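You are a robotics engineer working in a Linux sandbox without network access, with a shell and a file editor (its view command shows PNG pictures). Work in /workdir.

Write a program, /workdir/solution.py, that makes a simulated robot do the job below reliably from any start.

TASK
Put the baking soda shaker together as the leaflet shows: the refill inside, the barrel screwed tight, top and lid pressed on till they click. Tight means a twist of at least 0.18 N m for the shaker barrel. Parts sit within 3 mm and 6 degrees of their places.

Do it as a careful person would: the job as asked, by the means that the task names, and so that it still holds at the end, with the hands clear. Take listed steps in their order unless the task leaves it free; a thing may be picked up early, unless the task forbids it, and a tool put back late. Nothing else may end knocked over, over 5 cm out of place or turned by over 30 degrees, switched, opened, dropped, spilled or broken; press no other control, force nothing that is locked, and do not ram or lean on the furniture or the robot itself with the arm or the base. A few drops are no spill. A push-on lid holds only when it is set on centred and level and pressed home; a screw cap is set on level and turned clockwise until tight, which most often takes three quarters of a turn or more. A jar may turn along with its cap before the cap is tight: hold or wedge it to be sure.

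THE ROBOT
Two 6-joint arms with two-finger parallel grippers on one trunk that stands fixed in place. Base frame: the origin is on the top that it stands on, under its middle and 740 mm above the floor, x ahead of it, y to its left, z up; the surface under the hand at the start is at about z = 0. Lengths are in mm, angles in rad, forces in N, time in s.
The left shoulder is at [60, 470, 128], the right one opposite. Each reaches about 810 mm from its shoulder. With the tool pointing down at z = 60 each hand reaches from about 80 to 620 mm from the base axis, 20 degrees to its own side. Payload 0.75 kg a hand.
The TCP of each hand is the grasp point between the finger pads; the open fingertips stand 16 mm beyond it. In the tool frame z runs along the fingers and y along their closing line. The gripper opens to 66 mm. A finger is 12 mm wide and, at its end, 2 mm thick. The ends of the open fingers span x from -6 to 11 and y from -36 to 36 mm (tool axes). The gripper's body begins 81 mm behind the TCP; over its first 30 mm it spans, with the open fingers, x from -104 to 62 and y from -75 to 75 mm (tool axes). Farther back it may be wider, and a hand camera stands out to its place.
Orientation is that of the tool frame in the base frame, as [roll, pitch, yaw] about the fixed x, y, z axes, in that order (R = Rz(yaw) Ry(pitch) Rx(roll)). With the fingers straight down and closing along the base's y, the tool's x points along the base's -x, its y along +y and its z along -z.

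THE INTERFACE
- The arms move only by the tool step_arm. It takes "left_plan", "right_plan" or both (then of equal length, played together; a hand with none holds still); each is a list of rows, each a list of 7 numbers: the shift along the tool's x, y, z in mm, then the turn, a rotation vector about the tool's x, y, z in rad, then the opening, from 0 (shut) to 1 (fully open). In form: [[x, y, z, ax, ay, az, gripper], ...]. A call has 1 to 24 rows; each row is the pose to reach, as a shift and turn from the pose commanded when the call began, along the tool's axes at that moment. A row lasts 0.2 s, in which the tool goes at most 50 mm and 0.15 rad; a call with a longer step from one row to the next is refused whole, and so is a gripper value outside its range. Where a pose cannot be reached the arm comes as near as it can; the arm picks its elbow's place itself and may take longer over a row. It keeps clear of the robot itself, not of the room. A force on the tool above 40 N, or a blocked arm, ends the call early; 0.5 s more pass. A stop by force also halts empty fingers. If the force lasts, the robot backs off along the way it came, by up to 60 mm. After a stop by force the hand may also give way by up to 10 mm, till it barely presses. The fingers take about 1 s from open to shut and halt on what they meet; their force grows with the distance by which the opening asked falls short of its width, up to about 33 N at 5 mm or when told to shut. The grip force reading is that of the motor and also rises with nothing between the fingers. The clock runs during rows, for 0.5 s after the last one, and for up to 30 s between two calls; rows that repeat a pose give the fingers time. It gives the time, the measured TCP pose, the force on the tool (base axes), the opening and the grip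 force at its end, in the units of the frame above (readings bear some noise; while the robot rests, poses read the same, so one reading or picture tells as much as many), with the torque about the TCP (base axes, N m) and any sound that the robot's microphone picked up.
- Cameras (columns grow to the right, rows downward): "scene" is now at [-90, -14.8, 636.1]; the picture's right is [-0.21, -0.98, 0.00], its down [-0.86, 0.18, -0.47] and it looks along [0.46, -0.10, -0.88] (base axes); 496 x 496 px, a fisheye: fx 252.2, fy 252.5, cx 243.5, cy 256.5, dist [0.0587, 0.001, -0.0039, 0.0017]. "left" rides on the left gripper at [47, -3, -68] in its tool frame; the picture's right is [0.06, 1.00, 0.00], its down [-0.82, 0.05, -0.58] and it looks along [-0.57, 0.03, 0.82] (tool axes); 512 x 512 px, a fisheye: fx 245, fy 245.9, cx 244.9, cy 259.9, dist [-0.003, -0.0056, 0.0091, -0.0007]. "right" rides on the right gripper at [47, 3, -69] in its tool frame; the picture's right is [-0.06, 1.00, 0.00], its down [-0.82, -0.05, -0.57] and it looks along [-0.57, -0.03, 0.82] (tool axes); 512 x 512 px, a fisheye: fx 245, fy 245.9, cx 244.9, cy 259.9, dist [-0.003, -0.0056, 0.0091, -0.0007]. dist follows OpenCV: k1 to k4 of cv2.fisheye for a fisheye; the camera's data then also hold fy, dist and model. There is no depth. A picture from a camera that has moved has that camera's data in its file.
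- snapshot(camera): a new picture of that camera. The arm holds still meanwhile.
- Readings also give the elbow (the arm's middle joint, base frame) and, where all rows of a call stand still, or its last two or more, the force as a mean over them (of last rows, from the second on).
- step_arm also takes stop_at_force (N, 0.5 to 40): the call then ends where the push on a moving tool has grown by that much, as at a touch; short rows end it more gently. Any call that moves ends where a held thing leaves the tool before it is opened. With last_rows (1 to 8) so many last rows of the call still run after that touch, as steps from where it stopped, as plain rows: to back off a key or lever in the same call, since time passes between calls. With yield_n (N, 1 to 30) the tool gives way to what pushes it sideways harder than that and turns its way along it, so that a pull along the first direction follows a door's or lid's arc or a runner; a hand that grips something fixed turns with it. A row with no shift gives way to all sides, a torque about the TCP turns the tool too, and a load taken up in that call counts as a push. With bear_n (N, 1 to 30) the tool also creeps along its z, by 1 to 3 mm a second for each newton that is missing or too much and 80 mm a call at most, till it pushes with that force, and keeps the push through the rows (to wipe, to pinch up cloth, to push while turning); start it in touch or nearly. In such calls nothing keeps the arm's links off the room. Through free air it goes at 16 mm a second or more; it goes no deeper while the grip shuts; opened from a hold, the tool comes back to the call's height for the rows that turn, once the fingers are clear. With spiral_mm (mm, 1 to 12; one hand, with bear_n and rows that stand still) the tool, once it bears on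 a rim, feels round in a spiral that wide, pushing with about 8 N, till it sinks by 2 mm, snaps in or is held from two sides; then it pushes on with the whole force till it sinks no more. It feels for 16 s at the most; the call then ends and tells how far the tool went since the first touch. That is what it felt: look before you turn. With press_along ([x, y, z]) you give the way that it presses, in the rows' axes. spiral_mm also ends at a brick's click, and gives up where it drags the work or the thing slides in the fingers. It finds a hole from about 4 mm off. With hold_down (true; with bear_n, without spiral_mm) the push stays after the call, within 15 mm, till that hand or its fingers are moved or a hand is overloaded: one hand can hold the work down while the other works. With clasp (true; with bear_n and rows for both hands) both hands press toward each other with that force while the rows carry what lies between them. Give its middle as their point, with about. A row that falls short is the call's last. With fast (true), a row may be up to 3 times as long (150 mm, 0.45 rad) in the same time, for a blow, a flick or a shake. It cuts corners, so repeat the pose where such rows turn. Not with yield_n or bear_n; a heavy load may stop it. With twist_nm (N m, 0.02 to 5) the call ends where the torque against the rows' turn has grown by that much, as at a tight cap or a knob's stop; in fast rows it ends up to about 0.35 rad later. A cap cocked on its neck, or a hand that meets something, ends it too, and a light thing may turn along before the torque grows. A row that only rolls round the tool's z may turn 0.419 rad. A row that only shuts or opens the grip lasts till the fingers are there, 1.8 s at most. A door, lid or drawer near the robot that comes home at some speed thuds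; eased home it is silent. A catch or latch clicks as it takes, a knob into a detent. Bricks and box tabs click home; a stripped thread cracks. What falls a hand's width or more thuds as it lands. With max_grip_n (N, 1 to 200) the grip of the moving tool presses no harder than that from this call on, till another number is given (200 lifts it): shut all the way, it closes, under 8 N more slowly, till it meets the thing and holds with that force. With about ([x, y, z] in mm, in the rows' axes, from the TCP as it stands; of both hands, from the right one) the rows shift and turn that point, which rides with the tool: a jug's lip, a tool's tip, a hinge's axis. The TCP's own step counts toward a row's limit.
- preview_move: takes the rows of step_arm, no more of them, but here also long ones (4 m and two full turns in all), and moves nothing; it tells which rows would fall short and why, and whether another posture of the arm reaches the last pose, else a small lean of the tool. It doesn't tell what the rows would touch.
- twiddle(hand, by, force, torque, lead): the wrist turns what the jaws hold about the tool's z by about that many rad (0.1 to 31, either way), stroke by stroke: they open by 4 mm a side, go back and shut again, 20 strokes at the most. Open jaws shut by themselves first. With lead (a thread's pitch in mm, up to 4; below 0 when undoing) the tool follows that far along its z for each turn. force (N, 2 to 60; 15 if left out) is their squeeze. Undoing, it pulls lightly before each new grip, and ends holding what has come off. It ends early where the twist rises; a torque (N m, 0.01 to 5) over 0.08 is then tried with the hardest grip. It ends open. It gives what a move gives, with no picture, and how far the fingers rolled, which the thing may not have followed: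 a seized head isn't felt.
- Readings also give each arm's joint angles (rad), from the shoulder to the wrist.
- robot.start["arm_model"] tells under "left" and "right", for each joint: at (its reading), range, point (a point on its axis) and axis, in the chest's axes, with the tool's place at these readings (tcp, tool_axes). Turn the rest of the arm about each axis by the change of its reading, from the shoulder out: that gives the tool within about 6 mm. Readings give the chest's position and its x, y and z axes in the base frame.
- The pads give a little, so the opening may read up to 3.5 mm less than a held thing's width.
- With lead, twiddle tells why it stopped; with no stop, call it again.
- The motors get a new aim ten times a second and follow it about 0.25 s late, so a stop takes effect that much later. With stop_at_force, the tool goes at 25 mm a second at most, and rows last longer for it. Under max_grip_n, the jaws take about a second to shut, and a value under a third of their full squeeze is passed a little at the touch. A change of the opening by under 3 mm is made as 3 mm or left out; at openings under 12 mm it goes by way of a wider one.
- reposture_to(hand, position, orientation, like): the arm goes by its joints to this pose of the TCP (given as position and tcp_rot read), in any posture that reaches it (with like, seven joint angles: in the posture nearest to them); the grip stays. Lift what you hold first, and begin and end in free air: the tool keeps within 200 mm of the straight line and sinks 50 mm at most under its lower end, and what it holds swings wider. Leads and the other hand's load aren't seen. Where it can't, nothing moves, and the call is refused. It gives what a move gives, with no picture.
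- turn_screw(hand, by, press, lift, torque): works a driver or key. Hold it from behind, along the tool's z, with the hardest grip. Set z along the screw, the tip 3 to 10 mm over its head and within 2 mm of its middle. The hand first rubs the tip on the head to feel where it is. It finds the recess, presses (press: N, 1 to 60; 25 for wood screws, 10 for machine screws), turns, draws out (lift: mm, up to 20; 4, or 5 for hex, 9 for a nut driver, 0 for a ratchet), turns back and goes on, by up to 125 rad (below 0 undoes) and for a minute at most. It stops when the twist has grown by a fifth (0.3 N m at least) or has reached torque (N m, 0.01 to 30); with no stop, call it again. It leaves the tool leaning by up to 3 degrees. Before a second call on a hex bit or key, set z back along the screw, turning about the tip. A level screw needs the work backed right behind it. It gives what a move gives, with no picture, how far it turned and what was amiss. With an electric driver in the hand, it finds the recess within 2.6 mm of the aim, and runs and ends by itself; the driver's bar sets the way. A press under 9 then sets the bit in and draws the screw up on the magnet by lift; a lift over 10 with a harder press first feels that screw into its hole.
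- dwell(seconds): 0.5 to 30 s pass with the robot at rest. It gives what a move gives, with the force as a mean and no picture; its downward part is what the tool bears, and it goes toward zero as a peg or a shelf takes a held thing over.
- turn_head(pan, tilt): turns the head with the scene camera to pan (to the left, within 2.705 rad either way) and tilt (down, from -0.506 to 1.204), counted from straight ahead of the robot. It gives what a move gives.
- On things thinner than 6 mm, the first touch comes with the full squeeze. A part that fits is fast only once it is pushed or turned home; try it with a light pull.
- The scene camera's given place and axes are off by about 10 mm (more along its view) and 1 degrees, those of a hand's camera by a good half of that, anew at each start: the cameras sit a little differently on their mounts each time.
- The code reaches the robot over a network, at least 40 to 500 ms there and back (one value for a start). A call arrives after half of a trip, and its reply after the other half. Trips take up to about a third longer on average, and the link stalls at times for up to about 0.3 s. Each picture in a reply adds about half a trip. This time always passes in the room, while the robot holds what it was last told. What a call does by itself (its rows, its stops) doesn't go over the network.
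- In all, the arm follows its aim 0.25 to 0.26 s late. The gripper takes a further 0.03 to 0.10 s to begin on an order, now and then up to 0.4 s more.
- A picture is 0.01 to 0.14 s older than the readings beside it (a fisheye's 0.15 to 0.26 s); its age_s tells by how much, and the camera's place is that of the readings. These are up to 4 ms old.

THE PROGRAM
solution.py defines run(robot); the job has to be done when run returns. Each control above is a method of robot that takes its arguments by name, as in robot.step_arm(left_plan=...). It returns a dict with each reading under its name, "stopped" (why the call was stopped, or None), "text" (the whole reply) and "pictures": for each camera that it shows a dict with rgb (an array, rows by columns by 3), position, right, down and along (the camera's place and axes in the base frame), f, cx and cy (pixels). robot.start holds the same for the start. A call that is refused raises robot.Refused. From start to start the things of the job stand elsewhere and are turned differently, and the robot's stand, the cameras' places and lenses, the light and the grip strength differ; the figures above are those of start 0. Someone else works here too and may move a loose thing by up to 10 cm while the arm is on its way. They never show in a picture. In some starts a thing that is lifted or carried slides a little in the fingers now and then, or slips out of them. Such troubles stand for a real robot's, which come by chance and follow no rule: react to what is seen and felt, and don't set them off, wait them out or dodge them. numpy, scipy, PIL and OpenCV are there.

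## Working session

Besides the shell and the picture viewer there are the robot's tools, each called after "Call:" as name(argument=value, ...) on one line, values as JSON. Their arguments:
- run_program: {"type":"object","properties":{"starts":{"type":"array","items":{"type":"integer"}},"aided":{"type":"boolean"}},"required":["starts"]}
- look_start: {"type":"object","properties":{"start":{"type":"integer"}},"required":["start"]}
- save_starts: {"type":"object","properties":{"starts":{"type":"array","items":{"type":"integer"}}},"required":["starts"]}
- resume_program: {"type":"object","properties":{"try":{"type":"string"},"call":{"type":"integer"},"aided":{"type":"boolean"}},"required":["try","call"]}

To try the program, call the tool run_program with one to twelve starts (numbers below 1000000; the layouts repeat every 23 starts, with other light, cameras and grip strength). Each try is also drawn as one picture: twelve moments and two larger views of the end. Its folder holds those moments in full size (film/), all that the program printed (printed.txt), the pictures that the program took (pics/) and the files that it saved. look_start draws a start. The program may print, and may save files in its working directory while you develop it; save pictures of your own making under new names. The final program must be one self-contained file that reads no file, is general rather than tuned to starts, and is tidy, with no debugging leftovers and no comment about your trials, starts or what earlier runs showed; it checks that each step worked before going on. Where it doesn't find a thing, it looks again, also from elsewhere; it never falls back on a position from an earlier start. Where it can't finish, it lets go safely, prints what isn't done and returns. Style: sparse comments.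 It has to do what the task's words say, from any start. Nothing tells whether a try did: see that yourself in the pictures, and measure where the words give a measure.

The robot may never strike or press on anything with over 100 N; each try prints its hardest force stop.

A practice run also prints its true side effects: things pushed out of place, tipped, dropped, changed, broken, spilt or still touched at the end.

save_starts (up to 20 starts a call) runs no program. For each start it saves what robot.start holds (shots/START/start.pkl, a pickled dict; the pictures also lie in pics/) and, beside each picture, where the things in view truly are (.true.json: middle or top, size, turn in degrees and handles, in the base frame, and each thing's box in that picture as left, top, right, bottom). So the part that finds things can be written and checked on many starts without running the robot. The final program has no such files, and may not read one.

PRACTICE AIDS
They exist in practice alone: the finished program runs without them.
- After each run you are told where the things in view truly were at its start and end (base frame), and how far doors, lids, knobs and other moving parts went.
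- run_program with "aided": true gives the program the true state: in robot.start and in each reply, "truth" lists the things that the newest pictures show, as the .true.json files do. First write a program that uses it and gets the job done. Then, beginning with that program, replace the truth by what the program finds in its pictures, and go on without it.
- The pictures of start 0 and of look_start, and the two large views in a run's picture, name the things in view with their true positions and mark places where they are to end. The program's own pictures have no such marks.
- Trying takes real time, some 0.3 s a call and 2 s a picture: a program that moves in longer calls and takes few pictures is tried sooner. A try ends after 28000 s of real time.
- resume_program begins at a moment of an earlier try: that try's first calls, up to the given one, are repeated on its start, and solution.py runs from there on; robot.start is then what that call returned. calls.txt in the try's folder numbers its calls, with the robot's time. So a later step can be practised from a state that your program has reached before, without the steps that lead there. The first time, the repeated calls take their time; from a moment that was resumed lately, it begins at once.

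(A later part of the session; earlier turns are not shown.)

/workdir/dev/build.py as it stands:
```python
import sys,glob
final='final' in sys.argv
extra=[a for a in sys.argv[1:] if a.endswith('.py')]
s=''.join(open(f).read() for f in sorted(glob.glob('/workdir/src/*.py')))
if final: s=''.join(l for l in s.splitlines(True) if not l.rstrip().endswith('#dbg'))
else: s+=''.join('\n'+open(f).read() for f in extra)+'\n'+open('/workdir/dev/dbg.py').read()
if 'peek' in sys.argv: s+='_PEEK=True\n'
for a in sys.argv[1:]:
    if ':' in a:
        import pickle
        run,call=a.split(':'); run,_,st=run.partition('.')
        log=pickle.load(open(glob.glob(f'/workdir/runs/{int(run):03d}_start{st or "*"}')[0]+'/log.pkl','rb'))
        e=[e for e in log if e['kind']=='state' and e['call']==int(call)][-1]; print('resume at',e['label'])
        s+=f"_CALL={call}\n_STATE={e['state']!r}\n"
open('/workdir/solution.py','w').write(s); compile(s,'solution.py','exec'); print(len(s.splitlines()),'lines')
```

```bash
cd /workdir && awk '/CHECK refill/{f=1} /CHECK seal/{f=0} f' runs/037_start5/say.txt | cut -c1-200 | head -48; echo; awk '/CHECK refill/{f=1} /CHECK seal/{f=0} f' runs/037_start21/say.txt | cut -c1-200 | head -24
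```

```text
[102 156s v32] CHECK refill
[102 156s v32] grip plan refill left room 22.22 lean 54.43 q [1.1 0.4 1.9 0.5 1.2 0.8]
[102 156s v32] travel left [175.2 132.4  80.1] room 26.84 z 110.0 9
[106 162s v33]   find refill 0.63 moved [ 1.9 -2.2 -0.1] ang 4.58 tool [ 61.7   5.9 114.2] T(102,130,21 t90 y-93)
[106 162s v33]   label -0.03 0.65
[106 162s v33] grip plan refill left room 25.82 lean 54.43 q [ 1.9  0.3  2.1 -0.7  1.1 -0.9]
[106 162s v33] travel left [ 25.2 138.2  81.7] room 22.73 z 80.7 63
[111 179s v34]   find refill 0.58 moved [ 0.8  0.1 -0.3] ang 1.1 tool [ 63.9  -2.1 114.9] T(102,130,21 t90 y-93)
[111 179s v34]   label 0.61 -0.04
[113 181s v35]   find refill 0.54 moved [-0.4 -0.7  0.3] ang 0.21 tool [60.7  1.6 89.4] T(102,130,21 t90 y-93)
[115 183s v36]   find refill 0.62 moved [ 0.5 -0.1  0.3] ang 0.55 tool [60.7  0.6 87.7] T(102,130,21 t90 y-93)
[117 186s v37]   find refill 0.59 moved [ 0.2  0.3 -0.2] ang 0.35 tool [60.3 -0.6 50. ] T(102,130,21 t90 y-93)
[117 186s v37]   miss [-0.6 -0.7  1.5]
[119 190s v37] gripped refill 42.0 8.8
[121 193s v38]   held refill 0.64 foot [60.6  0.3 47.4] axis [-47.4   0.1] w 42.0
[121 193s v38] travel left [220.1 159.4 110.8] room 21.21 z 110.77 25
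[125 202s v39]   held refill 0.75 foot [60.   0.2 47.4] axis [-45.9  -0.2] w 42.0
[127 205s v39]   down [216.7 159.4  11.4] [ 3.1 -3.5  0.5]
[128 206s v39]   down [215.4 159.9   9.1] [-2.1  3.2  9.4]
[129 208s v39]   down [217.2 159.5   6.7] [ 8.1 -6.5  8. ]
[130 209s v39]   down [216.3 159.8   3.9] [-4.9  6.7 11. ]
[131 211s v39]   down [216.2 159.8   3.6] [ 1.   0.8 12.6]
[133 214s v39] grip plan refill left room 74.2 lean 0.0 q [ 1.1  0.1  1.9 -0.1  1.1  0. ]
[133 214s v39] travel left [217.1 158.  141.4] room 26.62 z 107.57 25
[137 222s v40]   find refill 0.68 moved [-0.7 -0.9 -2.3] ang 0.51 tool [  2.4  -0.5 135.8] T(216,157,50 t0 y-112)
[139 224s v41]   find refill 0.64 moved [ 1.2 -0.7 -0.6] ang 1.63 tool [  1.   -0.6 108.1] T(216,157,50 t0 y-112)
[143 228s v42]   find refill 0.6 moved [-0.3 -0.6  0.6] ang 0.44 tool [  1.2  -0.3 102.7] T(216,157,50 t0 y-112)
[145 230s v43]   find refill 0.6 moved [0.  0.4 0.2] ang 0.26 tool [ 2.6  0.  77.5] T(216,157,50 t0 y-112)
[145 230s v43]   miss [ 0.5 -0.1 -1.5]
[147 235s v43] gripped refill 42.5 9.1
[149 236s v44]   held refill 0.58 foot [ 1.5  0.5 76.4] axis [ 0.1 -0.3] w 42.5
[149 236s v44] CHECK holding refill
[149 236s v44] travel left [278.4  32.4 157.1] room 26.84 z 170.0 17
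[153 244s v45]   held refill 0.65 foot [ 2.   1.6 75.9] axis [-0.1 -1.2] w 42.5
[153 244s v45]   stack 0.86 moved [-0.  -0.3  0.4] cup [235.5   3.4   8.6] [0.2 0. ] side [0.]
[156 248s v46]   held refill 0.66 foot [ 3.5  1.4 75.6] axis [-1.  -1.1] w 42.5
[156 248s v46]   stack 0.66 moved [-0.3  0.4 -0.1] cup [235.5   3.8   9.1] [0.2 0.3] side [0.]
[156 248s v46]   gate cup goal 4 gap 5.09 off [ 1.  -1.6  0. ] F [ 1.4 -7.3  3.2] R(-1,-2,65.3 t1)
[158 250s v47]   held refill 0.65 foot [ 3.3  1.2 75.6] axis [-0.9 -1. ] w 42.5
[158 250s v47]   stack 0.66 moved [ 0.2 -0.1 -0.2] cup [235.8   3.2   9.2] [-0.2  0.7] side [0.]
[158 250s v47]   gate cup goal -4.5 gap -6.38 off [ 0.1  0.7 -0. ] F [ 3.8 -9.   1.7] R(-1,0,54.3 t1)
[159 253s v47]   sink 26.74 floor 5.0 F [ 2.8 -7.9  1. ] R(-1,1,29.3 t1)
[160 255s v47]   sink 3.26 floor 5.0 F [ 1.1 -1.9  5.7] R(-1,0,5.3 t1)
[162 258s v47] travel left [208.9  74.6 119.5] room 38.46 z 150.0 18
[166 266s v48]   stack 0.64 moved [-1.7  0.   0.8] cup [235.9   2.6   8.2] [ 0.2 -0.3] side [0.  0.3]
[166 266s v48] INSPECT refill 0.71 level 5.36 ang 1.81 off 2.65 R(0,1,5.3 t0) T(237,1,38 t0 y-132)

[107 167s v31] CHECK refill
[107 167s v31] grip plan refill left room 31.85 lean 0.0 q [ 0.4 -0.2  2.3  0.   1.1  0. ]
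[107 167s v31] travel left [295.3 356.4 141.4] room 22.82 z 100.99 16
[110 173s v32]   find refill 0.7 moved [-4.  -5.8 -1.3] ang 1.21 tool [  4.3  -7.3 134. ] T(289,354,50 t0 y-165)
[112 175s v33]   find refill 0.67 moved [0.1 0.2 0.9] ang 0.43 tool [  1.5  -1.  107. ] T(289,354,50 t0 y-165)
[114 177s v34]   find refill 0.59 moved [ 1.  -0.2 -1. ] ang 1.07 tool [  2.2   0.2 103.8] T(289,354,50 t0 y-165)
[116 180s v35]   find refill 0.61 moved [ 0.7 -0.   0. ] ang 1.32 tool [ 0.2 -0.2 80.2] T(289,354,50 t0 y-165)
[116 180s v35]   miss [-0.8  0.8  1.2]
[118 184s v35] gripped refill 42.2 9.0
[120 185s v36]   held refill 0.34 foot [ 2.9  0.5 80.4] axis [-1.1 -0.2] w 42.9
[120 185s v36]   held refill 0.35 foot [ 2.9  0.5 80.8] axis [-1.3 -0.1] w 42.9
[120 185s v36] CHECK holding refill
[120 185s v36] travel left [254.3  17.1 162.8] room 21.54 z 170.0 17
[121 192s v36]   < step_arm ['stopped in row 1 (left hand): the held thing left the tool; the commanded pose is now the measured one']
[121 192s v36] FAILED refill it slipped out of the fingers
[123 194s v36] travel left [300. 470. 230.] room 47.37 z 122.33 6
[128 200s v37] survey cup[210.  -9.  38.]t0 T(209,-7,38 t0 y-45) refill[290. 356.  50.]t0 T(289,355,50 t0 y-168) seal[102. 168.   4.]t0 T(103,169,4 t0 y29) barrel[259. 265.  38.]t0 T(257,263,38 t0 y25
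[128 200s v37] grip plan refill left room 29.74 lean 0.0 q [ 0.4 -0.2  2.3  0.   1.1  0. ]
[128 200s v37] travel left [291.9 355.6 141.4] room 37.23 z 231.79 6
[131 207s v38]   find refill 0.71 moved [-0.8 -3.5 -0.9] ang 0.89 tool [  1.7  -3.5 131.7] T(289,355,50 t0 y-168)
[133 209s v39]   find refill 0.65 moved [0.1 0.1 0.6] ang 0.24 tool [  1.1  -0.1 106.3] T(289,355,50 t0 y-168)
[135 211s v40]   find refill 0.66 moved [ 0.   0.1 -0.2] ang 0.12 tool [  2.1  -0.2 103.7] T(289,355,50 t0 y-168)
[137 213s v41]   find refill 0.62 moved [ 2.  -0.7 -0.9] ang 0.85 tool [ 0.1 -0.9 80.2] T(289,355,50 t0 y-168)
[139 215s v42]   find refill 0.61 moved [-0.1  0.1 -0.1] ang 0.01 tool [ 3.1 -1.  79.4] T(289,355,50 t0 y-168)
```

```bash
cd /workdir && python3 dev/build.py
```

```text
1624 lines
```

Call:
run_program(starts=[51,67,58,66,61,47,63,68], aided=true)

```text
start 51: the program ran to its end; ended at 621 s after 460 calls; force stops 0; side effects: none; picture: runs/038_start51/film.png
truly, at the start (base frame, mm): shaker cup middle [305.0, 149.0, 38.0], turned -113.0 degrees; baking soda refill middle [102.0, 130.0, 21.0], turned -93.0 degrees; shaker seal middle [248.0, 264.0, 13.0], turned 31.0 degrees; grip band middle [207.0, 44.0, 23.0], turned -158.0 degrees; lump sieve middle [145.0, -95.0, 12.0], turned -132.0 degrees; shaker barrel middle [331.0, 491.0, 38.0], turned 69.0 degrees; sprinkler top middle [303.0, -279.0, 23.0], turned -60.0 degrees; shaker lid middle [193.0, -180.0, 15.0], turned -147.0 degrees; shaker board middle [370.0, 130.0, 5.0], turned -90.0 degrees; shaker leaflet middle [683.0, 159.0, 133.0], turned -90.0 degrees
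truly, at the end (base frame, mm): shaker cup middle [238.0, 4.0, 38.0], turned -173.0 degrees; baking soda refill middle [239.0, 4.0, 55.0], turned -65.0 degrees; shaker seal middle [239.0, 5.0, 53.0], turned 62.0 degrees; grip band middle [239.0, 4.0, 84.0], turned -58.0 degrees; lump sieve middle [239.0, 4.0, 115.0], turned -161.0 degrees; shaker barrel middle [238.0, 4.0, 86.0], turned 43.0 degrees; sprinkler top middle [238.0, 4.0, 119.0], turned 176.0 degrees; shaker lid middle [238.0, 4.0, 133.0], turned 112.0 degrees; shaker board middle [370.0, 130.0, 5.0], turned -90.0 degrees
real 941 cpu 89

start 67: the program ran to its end; ended at 583 s after 417 calls; force stops 0; side effects: none; picture: runs/038_start67/film.png
truly, at the start (base frame, mm): shaker cup middle [153.0, 47.0, 36.0], turned 31.0 degrees; baking soda refill middle [289.0, 354.0, 50.0], turned -165.0 degrees; shaker seal middle [103.0, 169.0, 4.0], turned 29.0 degrees; grip band middle [212.0, -82.0, 23.0], turned -179.0 degrees; lump sieve middle [309.0, 151.0, 17.0], turned -129.0 degrees; shaker barrel middle [257.0, 263.0, 38.0], turned 25.0 degrees; sprinkler top middle [178.0, -212.0, 25.0], turned -10.0 degrees; shaker lid middle [319.0, -199.0, 15.0], turned 97.0 degrees; shaker board middle [370.0, 30.0, 5.0], turned -90.0 degrees; shaker leaflet middle [677.0, 30.0, 133.0], turned -90.0 degrees
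truly, at the end (base frame, mm): shaker cup middle [213.0, -65.0, 38.0], turned -112.0 degrees; baking soda refill middle [214.0, -65.0, 55.0], turned -179.0 degrees; shaker seal middle [214.0, -65.0, 53.0], turned 71.0 degrees; grip band middle [213.0, -66.0, 84.0], turned 75.0 degrees; lump sieve middle [213.0, -66.0, 115.0], turned -49.0 degrees; shaker barrel middle [213.0, -65.0, 86.0], turned 26.0 degrees; sprinkler top middle [213.0, -65.0, 119.0], turned -65.0 degrees; shaker lid middle [213.0, -65.0, 133.0], turned 21.0 degrees
real 889 cpu 80

start 58: the program ran to its end; ended at 598 s after 449 calls; force stops 0; side effects: none; picture: runs/038_start58/film.png
truly, at the start (base frame, mm): shaker cup middle [314.0, 41.0, 38.0], turned 176.0 degrees; baking soda refill middle [96.0, 162.0, 21.0], turned 86.0 degrees; shaker seal middle [326.0, 458.0, 13.0], turned 78.0 degrees; grip band middle [154.0, -15.0, 21.0], turned -137.0 degrees; lump sieve middle [306.0, -46.0, 17.0], turned 32.0 degrees; shaker barrel middle [207.0, 360.0, 38.0], turned 176.0 degrees; sprinkler top middle [283.0, -257.0, 25.0], turned -124.0 degrees; shaker lid middle [169.0, -108.0, 15.0], turned -140.0 degrees; shaker board middle [370.0, 80.0, 5.0], turned -90.0 degrees; shaker leaflet middle [677.0, 80.0, 133.0], turned -90.0 degrees
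truly, at the end (base frame, mm): shaker cup middle [286.0, -1.0, 38.0], turned 155.0 degrees; baking soda refill middle [286.0, -2.0, 55.0], turned 28.0 degrees; shaker seal middle [286.0, -1.0, 53.0], turned 109.0 degrees; grip band middle [287.0, -1.0, 84.0], turned -173.0 degrees; lump sieve middle [286.0, -2.0, 115.0], turned -65.0 degrees; shaker barrel middle [286.0, -1.0, 86.0], turned -129.0 degrees; sprinkler top middle [286.0, -1.0, 119.0], turned 152.0 degrees; shaker lid middle [286.0, -1.0, 133.0], turned -4.0 degrees
real 907 cpu 82

start 66: the program ran to its end; ended at 911 s after 519 calls; force stops 0; side effects: none; picture: runs/038_start66/film.png
truly, at the start (base frame, mm): shaker cup middle [172.0, 140.0, 38.0], turned 76.0 degrees; baking soda refill middle [89.0, 265.0, 21.0], turned 85.0 degrees; shaker seal middle [311.0, 191.0, 13.0], turned 84.0 degrees; grip band middle [250.0, 27.0, 23.0], turned -111.0 degrees; lump sieve middle [309.0, -159.0, 17.0], turned -78.0 degrees; shaker barrel middle [254.0, 344.0, 38.0], turned -141.0 degrees; sprinkler top middle [285.0, -310.0, 25.0], turned 76.0 degrees; shaker lid middle [158.0, 55.0, 13.0], turned 174.0 degrees; shaker board middle [370.0, 30.0, 5.0], turned -90.0 degrees; shaker leaflet middle [677.0, 30.0, 133.0], turned -90.0 degrees
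truly, at the end (base frame, mm): shaker cup middle [294.0, 3.0, 38.0], turned -148.0 degrees; shaker seal middle [295.0, 3.0, 53.0], turned 8.0 degrees; grip band middle [295.0, 3.0, 84.0], turned -5.0 degrees; shaker barrel middle [294.0, 3.0, 86.0], turned 129.0 degrees; sprinkler top middle [294.0, 3.0, 119.0], turned 2.0 degrees; shaker lid middle [294.0, 3.0, 133.0], turned -149.0 degrees
real 1178 cpu 91

start 61: the program ran to its end; ended at 642 s after 427 calls; force stops 0; side effects: none; picture: runs/038_start61/film.png
truly, at the start (base frame, mm): shaker cup middle [224.0, -26.0, 38.0], turned -8.0 degrees; baking soda refill middle [164.0, 124.0, 50.0], turned 166.0 degrees; shaker seal middle [233.0, 221.0, 13.0], turned 3.0 degrees; grip band middle [129.0, -95.0, 19.0], turned -116.0 degrees; lump sieve middle [289.0, 81.0, 17.0], turned -63.0 degrees; shaker barrel middle [117.0, 48.0, 29.0], turned -89.0 degrees; sprinkler top middle [303.0, -375.0, 25.0], turned 165.0 degrees; shaker lid middle [185.0, -312.0, 15.0], turned -66.0 degrees; shaker board middle [356.0, 8.0, 5.0], turned -91.0 degrees; shaker leaflet middle [677.0, 30.0, 133.0], turned -90.0 degrees
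truly, at the end (base frame, mm): shaker cup middle [228.0, -3.0, 38.0], turned -29.0 degrees; shaker seal middle [228.0, -3.0, 53.0], turned 72.0 degrees; grip band middle [228.0, -2.0, 84.0], turned -149.0 degrees; lump sieve middle [228.0, -3.0, 115.0], turned 31.0 degrees; shaker barrel middle [228.0, -3.0, 86.0], turned -83.0 degrees; sprinkler top middle [228.0, -3.0, 119.0], turned 111.0 degrees; shaker lid middle [228.0, -3.0, 133.0], turned -156.0 degrees
real 930 cpu 78

start 47: the program ran to its end; ended at 642 s after 455 calls; force stops 0; side effects: none; picture: runs/038_start47/film.png
truly, at the start (base frame, mm): shaker cup middle [321.0, -17.0, 38.0], turned 39.0 degrees; baking soda refill middle [215.0, -13.0, 50.0], turned 127.0 degrees; shaker seal middle [332.0, 158.0, 13.0], turned -112.0 degrees; grip band middle [267.0, -166.0, 23.0], turned 76.0 degrees; lump sieve middle [322.0, -361.0, 17.0], turned 162.0 degrees; shaker barrel middle [147.0, 170.0, 35.0], turned -142.0 degrees; sprinkler top middle [19.0, -189.0, 16.0], turned -14.0 degrees; shaker lid middle [107.0, -14.0, 6.0], turned -90.0 degrees; shaker board middle [370.0, -70.0, 5.0], turned -90.0 degrees; shaker leaflet middle [677.0, -70.0, 133.0], turned -90.0 degrees
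truly, at the end (base frame, mm): shaker cup middle [235.0, 6.0, 38.0], turned 31.0 degrees; shaker seal middle [235.0, 7.0, 53.0], turned -55.0 degrees; grip band middle [236.0, 7.0, 84.0], turned -13.0 degrees; shaker barrel middle [235.0, 6.0, 86.0], turned -137.0 degrees; sprinkler top middle [235.0, 6.0, 119.0], turned -147.0 degrees; shaker lid middle [235.0, 6.0, 133.0], turned 41.0 degrees
real 942 cpu 83

start 63: the program ran to its end; ended at 578 s after 398 calls; force stops 0; side effects: none; picture: runs/038_start63/film.png
truly, at the start (base frame, mm): shaker cup middle [297.0, 128.0, 38.0], turned -170.0 degrees; baking soda refill middle [201.0, 96.0, 50.0], turned 71.0 degrees; shaker seal middle [206.0, 324.0, 13.0], turned 52.0 degrees; grip band middle [218.0, -153.0, 23.0], turned -114.0 degrees; lump sieve middle [40.0, -102.0, 8.0], turned -148.0 degrees; shaker barrel middle [311.0, 405.0, 38.0], turned 20.0 degrees; sprinkler top middle [293.0, -356.0, 25.0], turned 36.0 degrees; shaker lid middle [139.0, -66.0, 12.0], turned -157.0 degrees; shaker board middle [358.0, 11.0, 5.0], turned -90.0 degrees; shaker leaflet middle [677.0, 30.0, 133.0], turned -90.0 degrees
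truly, at the end (base frame, mm): shaker cup middle [262.0, 2.0, 38.0], turned 156.0 degrees; baking soda refill middle [262.0, 3.0, 55.0], turned 169.0 degrees; shaker seal middle [262.0, 3.0, 53.0], turned 124.0 degrees; grip band middle [262.0, 1.0, 84.0], turned 148.0 degrees; lump sieve middle [262.0, 2.0, 115.0], turned 153.0 degrees; shaker barrel middle [262.0, 2.0, 86.0], turned -53.0 degrees; sprinkler top middle [262.0, 2.0, 119.0], turned -26.0 degrees; shaker lid middle [262.0, 2.0, 133.0], turned 156.0 degrees
real 859 cpu 80

start 68: the program ran to its end; ended at 589 s after 403 calls; force stops 0; side effects: none; picture: runs/038_start68/film.png
truly, at the start (base frame, mm): shaker cup middle [310.0, -209.0, 38.0], turned -104.0 degrees; baking soda refill middle [15.0, 157.0, 41.0], turned 10.0 degrees; shaker seal middle [269.0, 186.0, 13.0], turned 155.0 degrees; grip band middle [199.0, -343.0, 23.0], turned 96.0 degrees; lump sieve middle [310.0, -110.0, 17.0], turned -161.0 degrees; shaker barrel middle [296.0, 25.0, 38.0], turned -14.0 degrees; sprinkler top middle [145.0, -186.0, 21.0], turned 24.0 degrees; shaker lid middle [147.0, 2.0, 11.0], turned -160.0 degrees; shaker board middle [370.0, -20.0, 5.0], turned -90.0 degrees; shaker leaflet middle [677.0, -20.0, 133.0], turned -90.0 degrees
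truly, at the end (base frame, mm): shaker cup middle [213.0, 0.0, 38.0], turned -104.0 degrees; shaker seal middle [213.0, 1.0, 53.0], turned -134.0 degrees; grip band middle [213.0, 0.0, 84.0], turned 24.0 degrees; shaker barrel middle [213.0, 0.0, 86.0], turned 116.0 degrees; sprinkler top middle [213.0, 0.0, 119.0], turned -11.0 degrees; shaker lid middle [213.0, 0.0, 133.0], turned -126.0 degrees
real 901 cpu 77
```

```bash
cd /workdir; cat > dev/sum.sh <<'E'
cd /workdir; for d in runs/$(printf %03d $1)_start*; do echo "== $d  snaps $(grep -c "< step_arm .*heard: snap" $d/say.txt) insp $(grep -c INSPECT $d/say.txt) gates $(grep -c ' gate ' $d/say.txt) picks $(grep -c gripped $d/say.txt) twiststop $(grep -c 'torque grew' $d/say.txt)"; grep "FAILED\|  < \|Traceback" $d/say.txt | grep -v "\['heard: snap'\]\|torque grew" | cut -c1-190; done
E
bash dev/sum.sh 38; cp -r src /tmp/src_run38
```

```text
== runs/038_start47  snaps 2 insp 8 gates 22 picks 9 twiststop 1
[404 567s v107]   < step_arm ["right hand out of reach, approached as far as the arm can: row 2 (row 2: the arm would meet the robot's body; short by 4.0 mm and 0.0 rad)"]
[404 567s v107] FAILED lid the right hand was stopped
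== runs/038_start51  snaps 2 insp 7 gates 23 picks 10 twiststop 1
[32 41s v7] FAILED cup the cup is not where it was
== runs/038_start58  snaps 2 insp 7 gates 20 picks 11 twiststop 1
== runs/038_start61  snaps 2 insp 7 gates 21 picks 10 twiststop 1
== runs/038_start63  snaps 2 insp 7 gates 20 picks 9 twiststop 1
[10 14s v1] FAILED cup the cup is not where it was
== runs/038_start66  snaps 2 insp 8 gates 25 picks 11 twiststop 1
[320 566s v87] FAILED barrel the barrel is not where it was
[392 704s v102] FAILED sieve the sieve is not where it was
== runs/038_start67  snaps 2 insp 7 gates 20 picks 9 twiststop 0
[66 88s v15] FAILED cup the cup is not where it was
== runs/038_start68  snaps 2 insp 7 gates 22 picks 9 twiststop 1
```

```bash
cd /workdir && grep -h INSPECT runs/038_start*/say.txt | awk '{print $5,$6,$8,$10,$12,$13,$14}' | sort | awk '{a[$1]=a[$1]" | "$2" L"$3" a"$4" o"$5} END{for(k in a) print k,a[k]}'; echo; awk '/CHECK barrel/{f=1} /CHECK band/{f=0} f' runs/038_start66/say.txt | grep -v "held\|stack" | cut -c1-200 | tail -42
```

```text
sieve  | 0.68 L98.62 a0.14 o1.01 | 0.72 L98.69 a0.69 o1.3 | 0.74 L98.63 a0.45 o0.41 | 0.75 L98.2 a0.94 o1.01 | 0.75 L98.22 a0.8 o1.62 | 0.75 L98.38 a0.98 o0.11 | 0.77 L98.53 a0.73 o0.45 | 0.79 L98.38 a0.38 o0.69
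barrel  | 0.73 L48.16 a0.18 o0.18 | 0.74 L48.12 a0.42 o0.37 | 0.74 L48.13 a0.27 o0.18 | 0.74 L48.2 a0.18 o0.15 | 0.76 L47.82 a0.17 o0.09 | 0.77 L48.09 a0.23 o0.22 | 0.78 L47.88 a0.04 o0.07 | 0.79 L47.83 a0.14 o0.1 | 0.79 L47.97 a0.26 o0.27
lid  | 0.67 L116.79 a1.47 o0.86 | 0.67 L117.14 a1.64 o0.74 | 0.67 L117.68 a1.35 o0.11 | 0.68 L116.46 a0.68 o0.41 | 0.69 L117.1 a0.59 o0.7 | 0.7 L117.24 a0.88 o0.65 | 0.71 L116.63 a0.84 o0.81 | 0.73 L116.77 a0.47 o0.88
refill  | 0.65 L4.7 a1.3 o1.93 | 0.65 L4.73 a2.44 o1.8 | 0.65 L4.83 a3.25 o3.56 | 0.69 L4.72 a1.84 o3.09 | 0.71 L5.13 a1.87 o2.78 | 0.71 L5.25 a1.8 o2.45 | 0.73 L5.04 a1.76 o2.66 | 0.77 L5.15 a1.49 o2.73
top  | 0.61 L93.77 a3.29 o0.74 | 0.65 L94.09 a2.64 o0.43 | 0.66 L93.18 a2.12 o0.88 | 0.67 L93.43 a0.85 o0.31 | 0.68 L93.49 a2.09 o0.61 | 0.68 L94.06 a3.53 o0.88 | 0.68 L94.25 a2.76 o0.75 | 0.69 L93.45 a0.74 o0.37
seal  | 0.63 L39.5 a3.44 o1.0 | 0.65 L42.0 a0.86 o0.59 | 0.67 L39.01 a5.43 o0.94 | 0.67 L40.03 a5.76 o1.8 | 0.67 L48.01 a3.44 o0.24 | 0.68 L38.01 a4.38 o0.44 | 0.68 L38.52 a5.16 o1.06 | 0.69 L37.53 a7.09 o0.96 | 0.69 L40.02 a5.23 o2.14
band  | 0.61 L60.67 a0.21 o1.13 | 0.65 L60.31 a1.7 o0.2 | 0.68 L60.46 a3.57 o0.33 | 0.68 L60.58 a0.77 o0.73 | 0.71 L59.91 a3.24 o0.88 | 0.73 L60.79 a0.79 o0.38 | 0.77 L61.08 a0.59 o1.06 | 0.83 L61.02 a0.28 o0.44

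[247 420s v74]   find barrel 0.67 moved [ 0.  -0.  -0.8] ang 0.14 tool [-0.1 -0.7 80.7] T(254,344,38 t0 y-141)
[249 423s v75]   find barrel 0.68 moved [-0.1  0.2 -0.1] ang 0.15 tool [-0.9 -0.1 54.7] T(254,344,38 t0 y-141)
[249 423s v75]   miss [-0.6  0.1  0.7]
[251 427s v75] gripped barrel 51.1 33.6
[253 428s v76] CHECK holding barrel
[253 428s v76] travel left [326.9  29.6 161.8] room 21.67 z 170.0 17
[260 441s v78]   gate refill goal 4 gap 3.44 off [ 0.2 -0.5  0. ] F [  9.7 -20.    3.5] R(0,-1,89.0 t0)
[262 444s v79]   gate refill goal -4.5 gap -1.28 off [ 0.6 -0.7  0. ] F [ 3.  -5.2  3.5] R(0,-2,84.0 t0)
[264 446s v80]   gate refill goal -6.28 gap -5.18 off [0.3 0.1 0. ] F [ 3.6 -8.1  3.3] R(0,-1,80.0 t0)
[266 449s v81]   gate refill goal 4 gap 7.01 off [-0.  -0.4 -0. ] F [ 2.9 -8.3  3.8] R(0,-1,79.0 t0)
[268 452s v82]   gate refill goal -4.5 gap -6.17 off [-0. -0. -0.] F [ 5.3 -8.2  3.8] R(0,-1,67.0 t0)
[270 454s v83]   gate cup goal 4 gap 3.71 off [-1.1  0.2 -0. ] F [ 4.5 -8.6  2.9] R(1,0,61.0 t0)
[272 456s v84]   gate cup goal -4.5 gap -3.21 off [-0.5 -0.1 -0. ] F [  5.7 -13.    7.7] R(0,1,54.0 t0)
[274 462s v84]   screw 0.6 level 54.09 tilt [-0.6  0.3] F [-2.8  5.1 10.1] T [-0.02, -0.16, 0.03]  R(0,0,53.0 t0) T(288,-2,91 t0 y-140) T(288,-2,38 t0 y10)
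[275 465s v84]   screw -0.65 level 53.4 tilt [-0.4  0.5] F [ 1.7 -1.7 10.6] T [0.15, -0.2, 0.04]  R(0,0,53.0 t0) T(288,-2,91 t0 y149) T(288,-2,38 t0 y10)
[276 467s v84]   screw -1.9 level 52.33 tilt [-0.5  0. ] F [-1.2  3.1  7.8] T [-0.14, -0.08, 0.04]  R(0,0,52.0 t0) T(288,-1,90 t0 y77) T(288,-1,38 t0 y9)
[277 469s v84]   screw -2.73 level 52.23 tilt [-0.5  0. ] F [-0.4  1.1  6.2] T [-0.29, -0.2, 0.02]  R(0,0,52.0 t0) T(287,-1,90 t0 y30) T(287,-1,38 t0 y9)
[280 474s v84] travel left [286.9  -1.2 145.3] room 39.45 z 170.0 52
[287 492s v85]   find barrel 0.55 moved [-0.3  0.4 -1.9] ang 0.15 tool [ 0.3 -0.4 52.5] T(287,-1,90 t0 y30)
[294 504s v85]   screw 1.6 level 50.63 tilt [-0.4  1. ] F [-5.   7.7 19.2] T [-0.38, -0.27, 0.07]  R(0,-1,51.0 t1) T(287,-1,89 t1 y-41) T(287,0,38 t0 y8)
[295 507s v85]   screw 0.35 level 50.32 tilt [-0.3  1.3] F [-7.  16.4 19.4] T [-0.34, -0.19, 0.07]  R(0,-1,50.0 t2) T(289,-2,89 t2 y-113) T(289,-1,39 t2 y5)
[296 510s v85]   screw -0.9 level 49.24 tilt [-0.1  1.3] F [-4.6 11.7 19.4] T [0.18, -0.19, 0.03]  R(0,0,50.0 t0) T(290,-1,88 t0 y176) T(290,-1,38 t0 y4)
[297 513s v85]   screw -2.16 level 48.6 tilt [0.2 0.1] F [ 1.7 -1.4 15.4] T [-0.26, -0.29, 0.03]  R(0,0,49.0 t0) T(290,-1,87 t0 y103) T(290,-1,38 t0 y4)
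[298 514s v85]   screw -2.71 level 48.2 tilt [0.2 0.1] F [-0.2  2.1 14.4] T [-0.35, -0.18, 0.06]  R(0,0,49.0 t0) T(290,-1,87 t0 y71) T(290,-1,38 t0 y4)
[304 529s v86]   find barrel 0.54 moved [-2.6  2.6  0.6] ang 0.72 tool [-2.3  2.7 51.4] T(289,0,87 t0 y70)
[310 540s v86]   screw 1.54 level 48.41 tilt [0.1 0. ] F [-4.   5.7 17.1] T [-0.42, -0.2, 0.02]  R(0,0,49.0 t0) T(289,1,87 t0 y-2) T(289,1,38 t0 y4)
[311 543s v86]   screw 0.29 level 47.7 tilt [0.1 0.1] F [ 0.4 -2.3 20.1] T [0.03, 0.06, 0.1]  R(0,0,48.0 t0) T(289,1,86 t0 y-73) T(289,1,38 t0 y3)
[312 547s v86]   screw -0.93 level 40.53 tilt [-0.5  1.4] F [ 1.1  0.2 16.8] T [0.26, -0.14, 0.32]  R(0,0,48.0 t0) T(293,7,86 t0 y-130) T(293,7,38 t0 y-47)
[313 550s v86]   screw -2.17 level 38.95 tilt [-0.4  1. ] F [-0.2  3.   9.5] T [-0.42, -0.35, 0.3]  R(0,0,48.0 t0) T(298,7,86 t0 y161) T(298,7,38 t0 y-116)
[314 551s v86]   screw -2.71 level 38.44 tilt [-0.5  1. ] F [ 3.5 -5.6 11.2] T [-0.15, -0.05, 0.19]  R(0,0,48.0 t0) T(292,5,86 t0 y129) T(292,5,38 t0 y-148)
[320 566s v87]   find barrel 0.33 moved [-0.8  0.1  0.1] ang 0.95 tool [ 0.8  0.3 53.6] T(292,5,86 t0 y129)
[320 566s v87] FAILED barrel the barrel is not where it was
[322 570s v87] travel left [300. 470. 230.] room 19.71 z 150.0 26
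[329 583s v88] survey cup[294.   5.  38.]t0 T(292,5,38 t0 y-148) band[424. 172.  23.]t0 T(424,173,23 t0 y-85) sieve[ 308. -160.   16.]t0 T(309,-159,17 t0 y-78) top[ 285. -311.   24.]t0 T(285,-310,25 t
[329 583s v88] travel left [260.2  72.4 139. ] room 47.85 z 229.35 12
[332 589s v89] INSPECT barrel 0.73 level 48.16 ang 0.18 off 0.18 R(0,0,48.0 t0) T(292,5,38 t0 y-148)
[332 589s v89] travel left [291.1   5.6 139.1] room 39.18 z 170.0 27
[339 605s v90]   find barrel 0.53 moved [ 1.4 -0.4  0.7] ang 0.6 tool [ 0.  -1.1 52.4] T(292,5,86 t0 y129)
[346 616s v90]   < step_arm ['stopped in row 3 (left hand): the torque grew by the amount asked; the commanded pose is now the measured one']
[346 616s v90]   screw 2.81 level 46.82 tilt [-0.  0.] F [-0.9  4.   0.4] T [-0.06, -0.03, -0.03]  R(0,0,48.0 t0) T(293,6,86 t0 y129) T(293,6,38 t0 y-148)
[349 620s v90] travel left [258.9  71.6 138.7] room 23.92 z 155.28 57
[354 636s v91] INSPECT barrel 0.74 level 48.12 ang 0.42 off 0.37 R(0,0,48.0 t0) T(294,3,38 t0 y-148)
```

```bash
cd /workdir && grep "^\[6[0-9] \|^\[5[5-9] \|^\[7[0-9] " runs/038_start67/say.txt | cut -c1-200;  grep screw runs/038_start67/say.txt | tail -4 | cut -c1-200; echo; awk '/CHECK lid/{f=1} f' runs/038_start47/say.txt | grep -v "held\|stack" | cut -c1-200 | head -20; for s in 47 51 58 61 63 66 67 68; do grep -h "press" runs/038_start$s/say.txt | awk '/snap/{printf "snap@%s ", $5} END{print ""}'; done
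```

```text
[59 73s v13] survey cup[211.  -5.  38.]t0 T(211,-6,38 t0 y-46) refill[292. 358.  50.]t0 T(289,354,50 t0 y-165) seal[103. 170.   4.]t0 T(103,169,4 t0 y29) barrel[257. 265.  38.]t0 T(257,263,38 t0 y25) 
[60 78s v13] travel right [224.7 -10.7 117.8] room 35.0 z 229.8 27
[64 86s v14]   find cup 0.81 moved [ 1.4  0.4 -5.8] ang 0.3 tool [-12.6  -0.7 115.8] T(211,-6,38 t0 y-46)
[66 88s v15]   find cup 0.1 moved [ 2.7 -3.9  2. ] ang 1.26 tool [-55.9   2.3  81.5] T(216,-68,38 t0 y-43)
[66 88s v15] FAILED cup the cup is not where it was
[68 92s v15] travel right [ 300. -470.  230.] room 38.25 z 98.6 27
[74 101s v16] survey cup[215. -69.  38.]t0 T(216,-68,38 t0 y-43) refill[290. 355.  50.]t0 T(289,354,50 t0 y-165) seal[104. 168.   4.]t0 T(103,169,4 t0 y29) barrel[257. 263.  38.]t0 T(257,263,38 t0 y25
[74 101s v16] travel right [229.  -74.9 117.8] room 35.47 z 229.0 26
[78 113s v17]   find cup 0.79 moved [ 2.9  0.6 -4.8] ang 0.62 tool [-11.7  -3.5 113.1] T(216,-68,38 t0 y-43)
[249 347s v68]   screw -2.75 level 46.4 tilt [-0.2  0.4] F [-3.9  9.4 14.7] T [-0.86, -0.13, 0.09]  R(0,0,49.0 t0) T(216,-66,87 t0 y-120) T(216,-66,38 t0 y-43)
[262 369s v69]   screw 1.55 level 46.55 tilt [-0.1  0.4] F [ 2.  -8.2 25.3] T [-0.04, -0.03, 0.03]  R(0,0,49.0 t0) T(216,-65,87 t0 y167) T(216,-65,38 t0 y-43)
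[263 372s v69]   screw 0.33 level 45.82 tilt [-0.2  0.7] F [-4.  11.1 18.4] T [-0.27, 0.12, 0.28]  R(0,0,48.0 t0) T(217,-65,86 t0 y96) T(217,-65,38 t0 y-44)
[264 375s v69]   screw -0.89 level 45.85 tilt [0.  0.6] F [ 1.7 -8.1 23.8] T [0.3, -0.16, 0.4]  R(0,0,48.0 t0) T(213,-66,86 t0 y26) T(213,-66,38 t0 y-111)

[396 557s v104] CHECK lid
[396 557s v104] grip plan lid right room 5.73 lean 0.0 q [ 1.5  0.5  1.5 -0.1  1.1 -0. ]
[396 557s v104] travel right [106.2 -12.3  62.8] room 20.04 z 157.71 4
[399 563s v105]   find lid 0.75 moved [ 1.  -1.4 -2.6] ang 4.02 tool [ 4.2 -0.1 66. ] T(107,-14,6 t0 y-90)
[401 564s v106]   find lid 0.72 moved [-0.   0.2  1.4] ang 3.13 tool [ 3.  -0.  35.9] T(107,-14,6 t0 y-90)
[403 566s v107]   find lid 0.74 moved [-0.   0.1 -0.5] ang 1.23 tool [ 2.5  0.5 34.3] T(107,-14,6 t0 y-90)
[404 567s v107]   < step_arm ["right hand out of reach, approached as far as the arm can: row 2 (row 2: the arm would meet the robot's body; short by 4.0 mm and 0.0 rad)"]
[404 567s v107] FAILED lid the right hand was stopped
[406 570s v107] travel right [ 300. -470.  230.] room 20.53 z 150.0 15
[412 578s v108] survey cup[234.   7.  38.]t0 T(235,6,38 t0 y31) lid[106. -14.   6.]t0 T(107,-14,6 t0 y-90)
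[412 578s v108] grip plan lid left room 5.71 lean 0.0 q [ 1.5  0.6  1.4 -0.   1.2 -0.2]
[413 581s v108] travel left [105.8 -16.3  62.8] room 20.03 z 228.9 17
[416 587s v109]   find lid 0.85 moved [0.  1.7 0.4] ang 3.8 tool [ 1.8  1.5 56.2] T(107,-14,6 t0 y-90)
[418 588s v110]   find lid 0.75 moved [ 0.7 -0.2 -0.4] ang 3.04 tool [ 0.9  2.7 35.8] T(107,-14,6 t0 y-90)
[421 590s v111]   find lid 0.74 moved [-0.9  0.4  0.8] ang 2.22 tool [ 2.   0.2 33.5] T(107,-14,6 t0 y-90)
[423 592s v112]   find lid 0.68 moved [ 0.4  0.2 -0.5] ang 2.64 tool [ 1.9  1.1 19.5] T(107,-14,6 t0 y-90)
[423 592s v112]   miss [0.3 1.2 0. ]
[425 595s v112] gripped lid 48.5 22.8
[427 596s v113] CHECK holding lid
[427 596s v113] travel left [277.3  35.9 161.5] room 25.0 z 190.0 22
snap@29 snap@24 
snap@29 snap@24 
snap@18 snap@24 
snap@24 snap@18 
snap@18 snap@29 
snap@24 snap@29 
snap@24 snap@24 
snap@18 snap@24 
```

```bash
cd /workdir && awk '/CHECK seal/{f=1} /CHECK barrel/{f=0} f' runs/038_start47/say.txt | grep "tips\|press\|INSPECT\|sink" | cut -c1-170; for s in 51 58 61 63 66 67 68; do awk '/CHECK seal/{f=1} /CHECK barrel/{f=0} f' runs/038_start$s/say.txt | grep "press" | sed 's/.*press \([0-9]*\) level \([0-9.]*\).*F \[\(.*\)\] .*R(\(.*\)) T.*/\1:\2 F[\3] (\4)/' | awk '{printf "%s %s %s | ",$1,$(NF-2),$NF}'; echo; done; grep -h "gripped" runs/038_start*/say.txt | awk '{a[$5]=a[$5]" "$6} END{for(k in a) print k,a[k]}'
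```

```text
[174 234s v53]   sink 55.75 floor 54.53 F [-4.6 12.3  0.1] R(0,1,54.0 t2)
[180 240s v54]   tips 68.18 [-1.   0.8  0. ] R(0,0,54.0 t2)
[182 241s v55]   tips 67.28 [-0.6  0.3  0. ] R(0,0,54.0 t2)
[184 245s v55]   press 10 level 54.62 tilt [-0.  0.] F [-3.3  6.8  5.7]   R(0,1,53.0 t0) T(234,4,38 t0 y53)
[185 246s v55]   press 14 level 54.52 tilt [-0.1  0.1] F [-3.1  8.4 10. ]   R(0,1,53.0 t1) T(234,4,38 t0 y53)
[186 248s v55]   press 18 level 52.8 tilt [-0.1  0.4] F [-2.7  6.1 11.3]   R(0,1,51.0 t1) T(234,4,38 t0 y53)
[187 250s v55]   press 22 level 52.4 tilt [-0.1  0.3] F [ 1.1 -2.1 20.3]   R(0,1,50.0 t1) T(234,4,38 t0 y53)
[188 251s v55]   press 26 level 52.21 tilt [-0.   0.1] F [-1.   2.2 21.1]   R(0,1,50.0 t1) T(234,4,38 t0 y53)
[189 253s v55]   press 29 level 52.31 tilt [-0.1  0.2] F [-3.   3.5 23.3]   R(0,1,50.0 t1) T(234,4,38 t0 y53)
[195 263s v56] INSPECT seal 0.67 level 48.01 ang 3.44 off 0.24 R(0,1,50.0 t1) T(234,4,38 t0 y53)
[201 270s v57]   tips 60.73 [-2.1 -0.7  0. ] R(0,1,50.0 t1)
[203 271s v58]   tips 61.91 [-1.1  0.4 -0. ] R(0,1,50.0 t1)
[205 273s v59]   tips 59.99 [0.3 0.6 0. ] R(0,1,50.0 t1)
[207 276s v59]   press 10 level 50.77 tilt [-0.  -0.1] F [-0.1  4.   3.9]   R(0,1,50.0 t0) T(234,4,38 t0 y53)
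[208 278s v59]   press 14 level 50.47 tilt [-0.1  0. ] F [-3.4  7.2  8.4]   R(0,1,50.0 t0) T(234,4,38 t0 y53)
[209 280s v59]   press 18 level 48.27 tilt [-0.2  0.4] F [-2.3  6.7 11.1]   R(0,1,48.0 t0) T(234,4,38 t0 y53)
[210 281s v59]   press 22 level 44.96 tilt [-0.2  0.4] F [ 3.1 -5.4 15.1]   R(0,0,44.0 t0) T(234,4,38 t0 y53)
[211 283s v59]   press 26 level 40.76 tilt [-0.2  0.5] F [ 1.3 -0.4 19. ]   R(0,1,40.0 t0) T(234,4,38 t0 y53)
[217 290s v60] INSPECT seal 0.67 level 40.03 ang 5.76 off 1.8 R(0,1,40.0 t0) T(234,4,38 t0 y53)
10:54.12 6.9] t0) | 14:53.83 9.3] t0) | 18:53.73 13.4] t0) | 22:50.93 ] t0) | 26:43.75 15.8] t1) | 29:41.43 21.8] t0) | 
10:53.28 ] t0) | 14:50.58 10.5] t0) | 18:44.27 10.3] t1) | 22:41.07 19.4] t0) | 26:40.88 23.7] t0) | 
10:53.01 5.4] t1) | 14:50.32 7.4] t1) | 18:44.39 6.6] t1) | 22:41.1 16.9] t1) | 26:40.9 24.5] t0) | 
10:52.25 8.6] t0) | 14:52.16 8.3] t1) | 18:51.27 13.1] t1) | 22:46.56 13.2] t1) | 26:39.96 18.2] t0) | 
10:56.08 6.4] t1) | 14:55.38 11.9] t0) | 18:54.06 13.8] t0) | 22:49.25 16.5] t0) | 26:43.03 14.8] t0) | 29:42.66 29.1] t0) | 
10:53.34 9.6] t0) | 14:53.32 10.4] t0) | 18:49.9 9.3] t0) | 22:44.7 ] t0) | 26:40.5 ] t0) | 
10:53.52 3.8] t1) | 14:53.41 10.7] t1) | 18:50.01 9.3] t1) | 22:44.7 13.5] t1) | 26:41.09 20.4] t0) | 29:40.89 22.1] t0) | 
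sieve  52.0 52.1 51.8 52.2 51.9 51.3 51.5 51.5 52.0 51.3 51.6
barrel  51.5 51.5 51.1 51.7 51.8 51.1 51.4 51.1
lid  48.5 48.2 48.8 48.6 48.0 48.1 48.6 48.5 49.0
cup  50.3 50.2 50.0 49.6 49.8 49.8 50.0 49.9
refill  42.2 42.4 42.2 42.6 41.8 42.5 42.0 42.5 41.9 42.4 42.5 42.5
top  58.6 57.8 57.7 57.8 57.5 58.5 58.1 58.6
band  44.9 44.6 46.2 44.0 45.1 44.8 43.2 44.9 45.6 45.5 46.6
seal  45.1 46.9 44.0 46.2 44.5 45.4 47.0 44.5 44.7 46.5 44.9
```

```bash
cd /workdir && grep -h -B1 -A1 "gripped \(seal\|band\)" runs/03[678]_start*/say.txt | grep -v "^--" | paste - - - | sed 's/\[[0-9]* [0-9]*s v[0-9]*\]//g' | sed 's/  */ /g' | sort -k6,7 | awk '{print}' | sed 's/miss//; s/gripped//; s/held [a-z]* //' | sort -t']' -k2 | cut -c1-130
```

```text
  [-2.1 1. -2.5]	  band 42.0 0.0	 0.67 foot [ 0.7 0.6 36.9] axis [-0.5 -0. ] w 42.0
  [-1.4 -0.9 -0.5]	  band 42.2 0.1	 0.56 foot [ 0.2 -1.2 37.5] axis [0.5 0. ] w 42.2
  [-0.2 -0.7 -0.9]	  band 43.2 0.0	 0.54 foot [ 1.6 -0.8 37.7] axis [0.1 0. ] w 43.2
  [-0.4 0.9 -1.1]	  band 44.0 0.0	 0.5 foot [ 2.4 0.6 38. ] axis [-0.2 -0.1] w 44.0
  [ 0.5 0.9 -0.8]	  band 44.2 0.1	 0.59 foot [ 2.4 0.7 37.4] axis [ 0.3 -0.1] w 44.2
  [ 0.1 -0.1 -1.2]	  band 44.3 0.0	 0.72 foot [ 2.2 -0. 37.9] axis [0.3 0. ] w 44.3
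  [0.6 0. 0.5]	  band 44.3 0.1	 0.69 foot [-6.4 -0.1 38.5] axis [18.3 0. ] w 44.3
  [ 0.7 -0.6 -0. ]	  band 44.6 0.0	 0.59 foot [ 3.2 -0.7 38.1] axis [-0.1 0. ] w 44.6
  [ 0.6 -0.1 0. ]	  band 44.8 0.0	 0.67 foot [ 2.2 -0.1 38.5] axis [0.2 0. ] w 44.8
  [ 1.3 0.4 -0.1]	  band 44.9 0.0	 0.61 foot [ 3.5 0.2 38.9] axis [-0.5 -0. ] w 44.9
  [ 1.2 -0.4 0.4]	  band 44.9 0.0	 0.67 foot [ 2.8 -0.4 38.5] axis [-0.1 0. ] w 44.9
  [ 0.1 -0.1 0.9]	  band 44.9 0.0	 0.69 foot [ 2.2 0.1 39. ] axis [-0.3 0. ] w 44.9
  [ 0.3 -0.3 -0.2]	  band 45.1 0.1	 0.72 foot [ 2.3 -0.1 39. ] axis [-0.1 0. ] w 45.1
  [-0.9 0.5 -0. ]	  band 45.4 0.2	 0.71 foot [ 1.9 0.4 39.2] axis [-0.1 -0. ] w 45.4
  [ 0.1 -0.3 0.8]	  band 45.5 0.0	 0.7 foot [ 2. -0.2 39.4] axis [0.1 0. ] w 45.5
  [-0. 0. 1.]	  band 45.6 0.1	 0.69 foot [ 2. 0.1 39.9] axis [-0.2 -0. ] w 45.6
  [0.3 0.3 1.1]	  band 46.2 0.1	 0.68 foot [ 2.3 0.1 40.2] axis [-0.4 -0. ] w 46.2
  [1. 0.6 1. ]	  band 46.5 0.0	 0.7 foot [ 3.3 0.1 40.3] axis [-0.4 -0. ] w 46.5
  [ 1. -0.1 0.9]	  band 46.6 0.0	 0.63 foot [ 3.3 -0.1 39.7] axis [0. 0.] w 46.6
  [0.4 0.7 0.3]	  band 46.6 0.0	 0.7 foot [ 3.2 0.6 39.3] axis [-0.2 -0. ] w 46.6
  [1. 0.3 1.4]	  band 47.0 0.1	 0.7 foot [ 3.3 0.1 40.2] axis [-0.4 0. ] w 47.0
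  [ 0.7 -0.9 -0.7]	  seal 44.0 0.0	 0.58 foot [ 2.3 -0.4 18.5] axis [0.2 0. ] w 44.0
  [-1. 0.1 -0.1]	  seal 44.5 0.0	 0.61 foot [ 1.7 -0.1 19.8] axis [-0.3 -0. ] w 44.5
  [ 0.9 -0.2 -0.7]	  seal 44.5 0.0	 0.63 foot [ 2.6 -0.2 19. ] axis [-0.2 -0. ] w 44.5
  [-0. -0.1 -1. ]	  seal 44.7 0.1	 0.62 foot [ 2.7 -0.2 19.7] axis [-0.1 -0. ] w 44.9
  [-0.3 -0.6 -0.2]	  seal 44.9 0.0	 0.67 foot [ 1.9 -0.1 19.5] axis [-0.3 0. ] w 44.9
  [-0. 0.2 0.1]	  seal 45.1 0.2	 0.6 foot [ 2.1 0.1 20.2] axis [-0.2 -0. ] w 45.1
  [ 0.9 -0.1 -0.5]	  seal 45.4 0.1	 0.63 foot [ 2.9 -0. 19.4] axis [-0.1 -0. ] w 45.4
  [-0.5 -0.6 -0.1]	  seal 45.9 0.0	 0.73 foot [ 1.7 0.2 19.8] axis [0.2 0. ] w 45.9
  [0.2 0.8 0.2]	  seal 46.1 0.0	 0.71 foot [ 2.1 -0. 20.8] axis [ 0.1 -0. ] w 46.1
  [0. 0.7 0.5]	  seal 46.2 0.0	 0.63 foot [ 2.6 -0.1 20.4] axis [ 0.4 -0. ] w 46.2
  [ 0.5 -0.6 0.9]	  seal 46.3 0.0	 0.65 foot [ 2.3 -0. 21. ] axis [-0.1 0. ] w 46.3
  [0.3 0.4 1. ]	  seal 46.3 0.1	 0.68 foot [ 2.2 0. 21.9] axis [-0.1 0. ] w 46.3
  [ 0.1 -0.2 1.1]	  seal 46.4 0.1	 0.67 foot [ 1.9 -0.1 21.6] axis [-0.3 0. ] w 46.4
  [ 0.5 -0.3 0.9]	  seal 46.5 0.0	 0.7 foot [ 2.6 -0.2 21. ] axis [0. 0.] w 46.5
  [ 0.3 -1.2 1.1]	  seal 46.9 0.1	 0.65 foot [ 2.7 0. 21. ] axis [-0.2 -0. ] w 46.9
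  [ 0.5 -0.5 0.7]	  seal 47.0 0.0	 0.66 foot [ 3.6 0.1 21.2] axis [0.2 0. ] w 47.0
```

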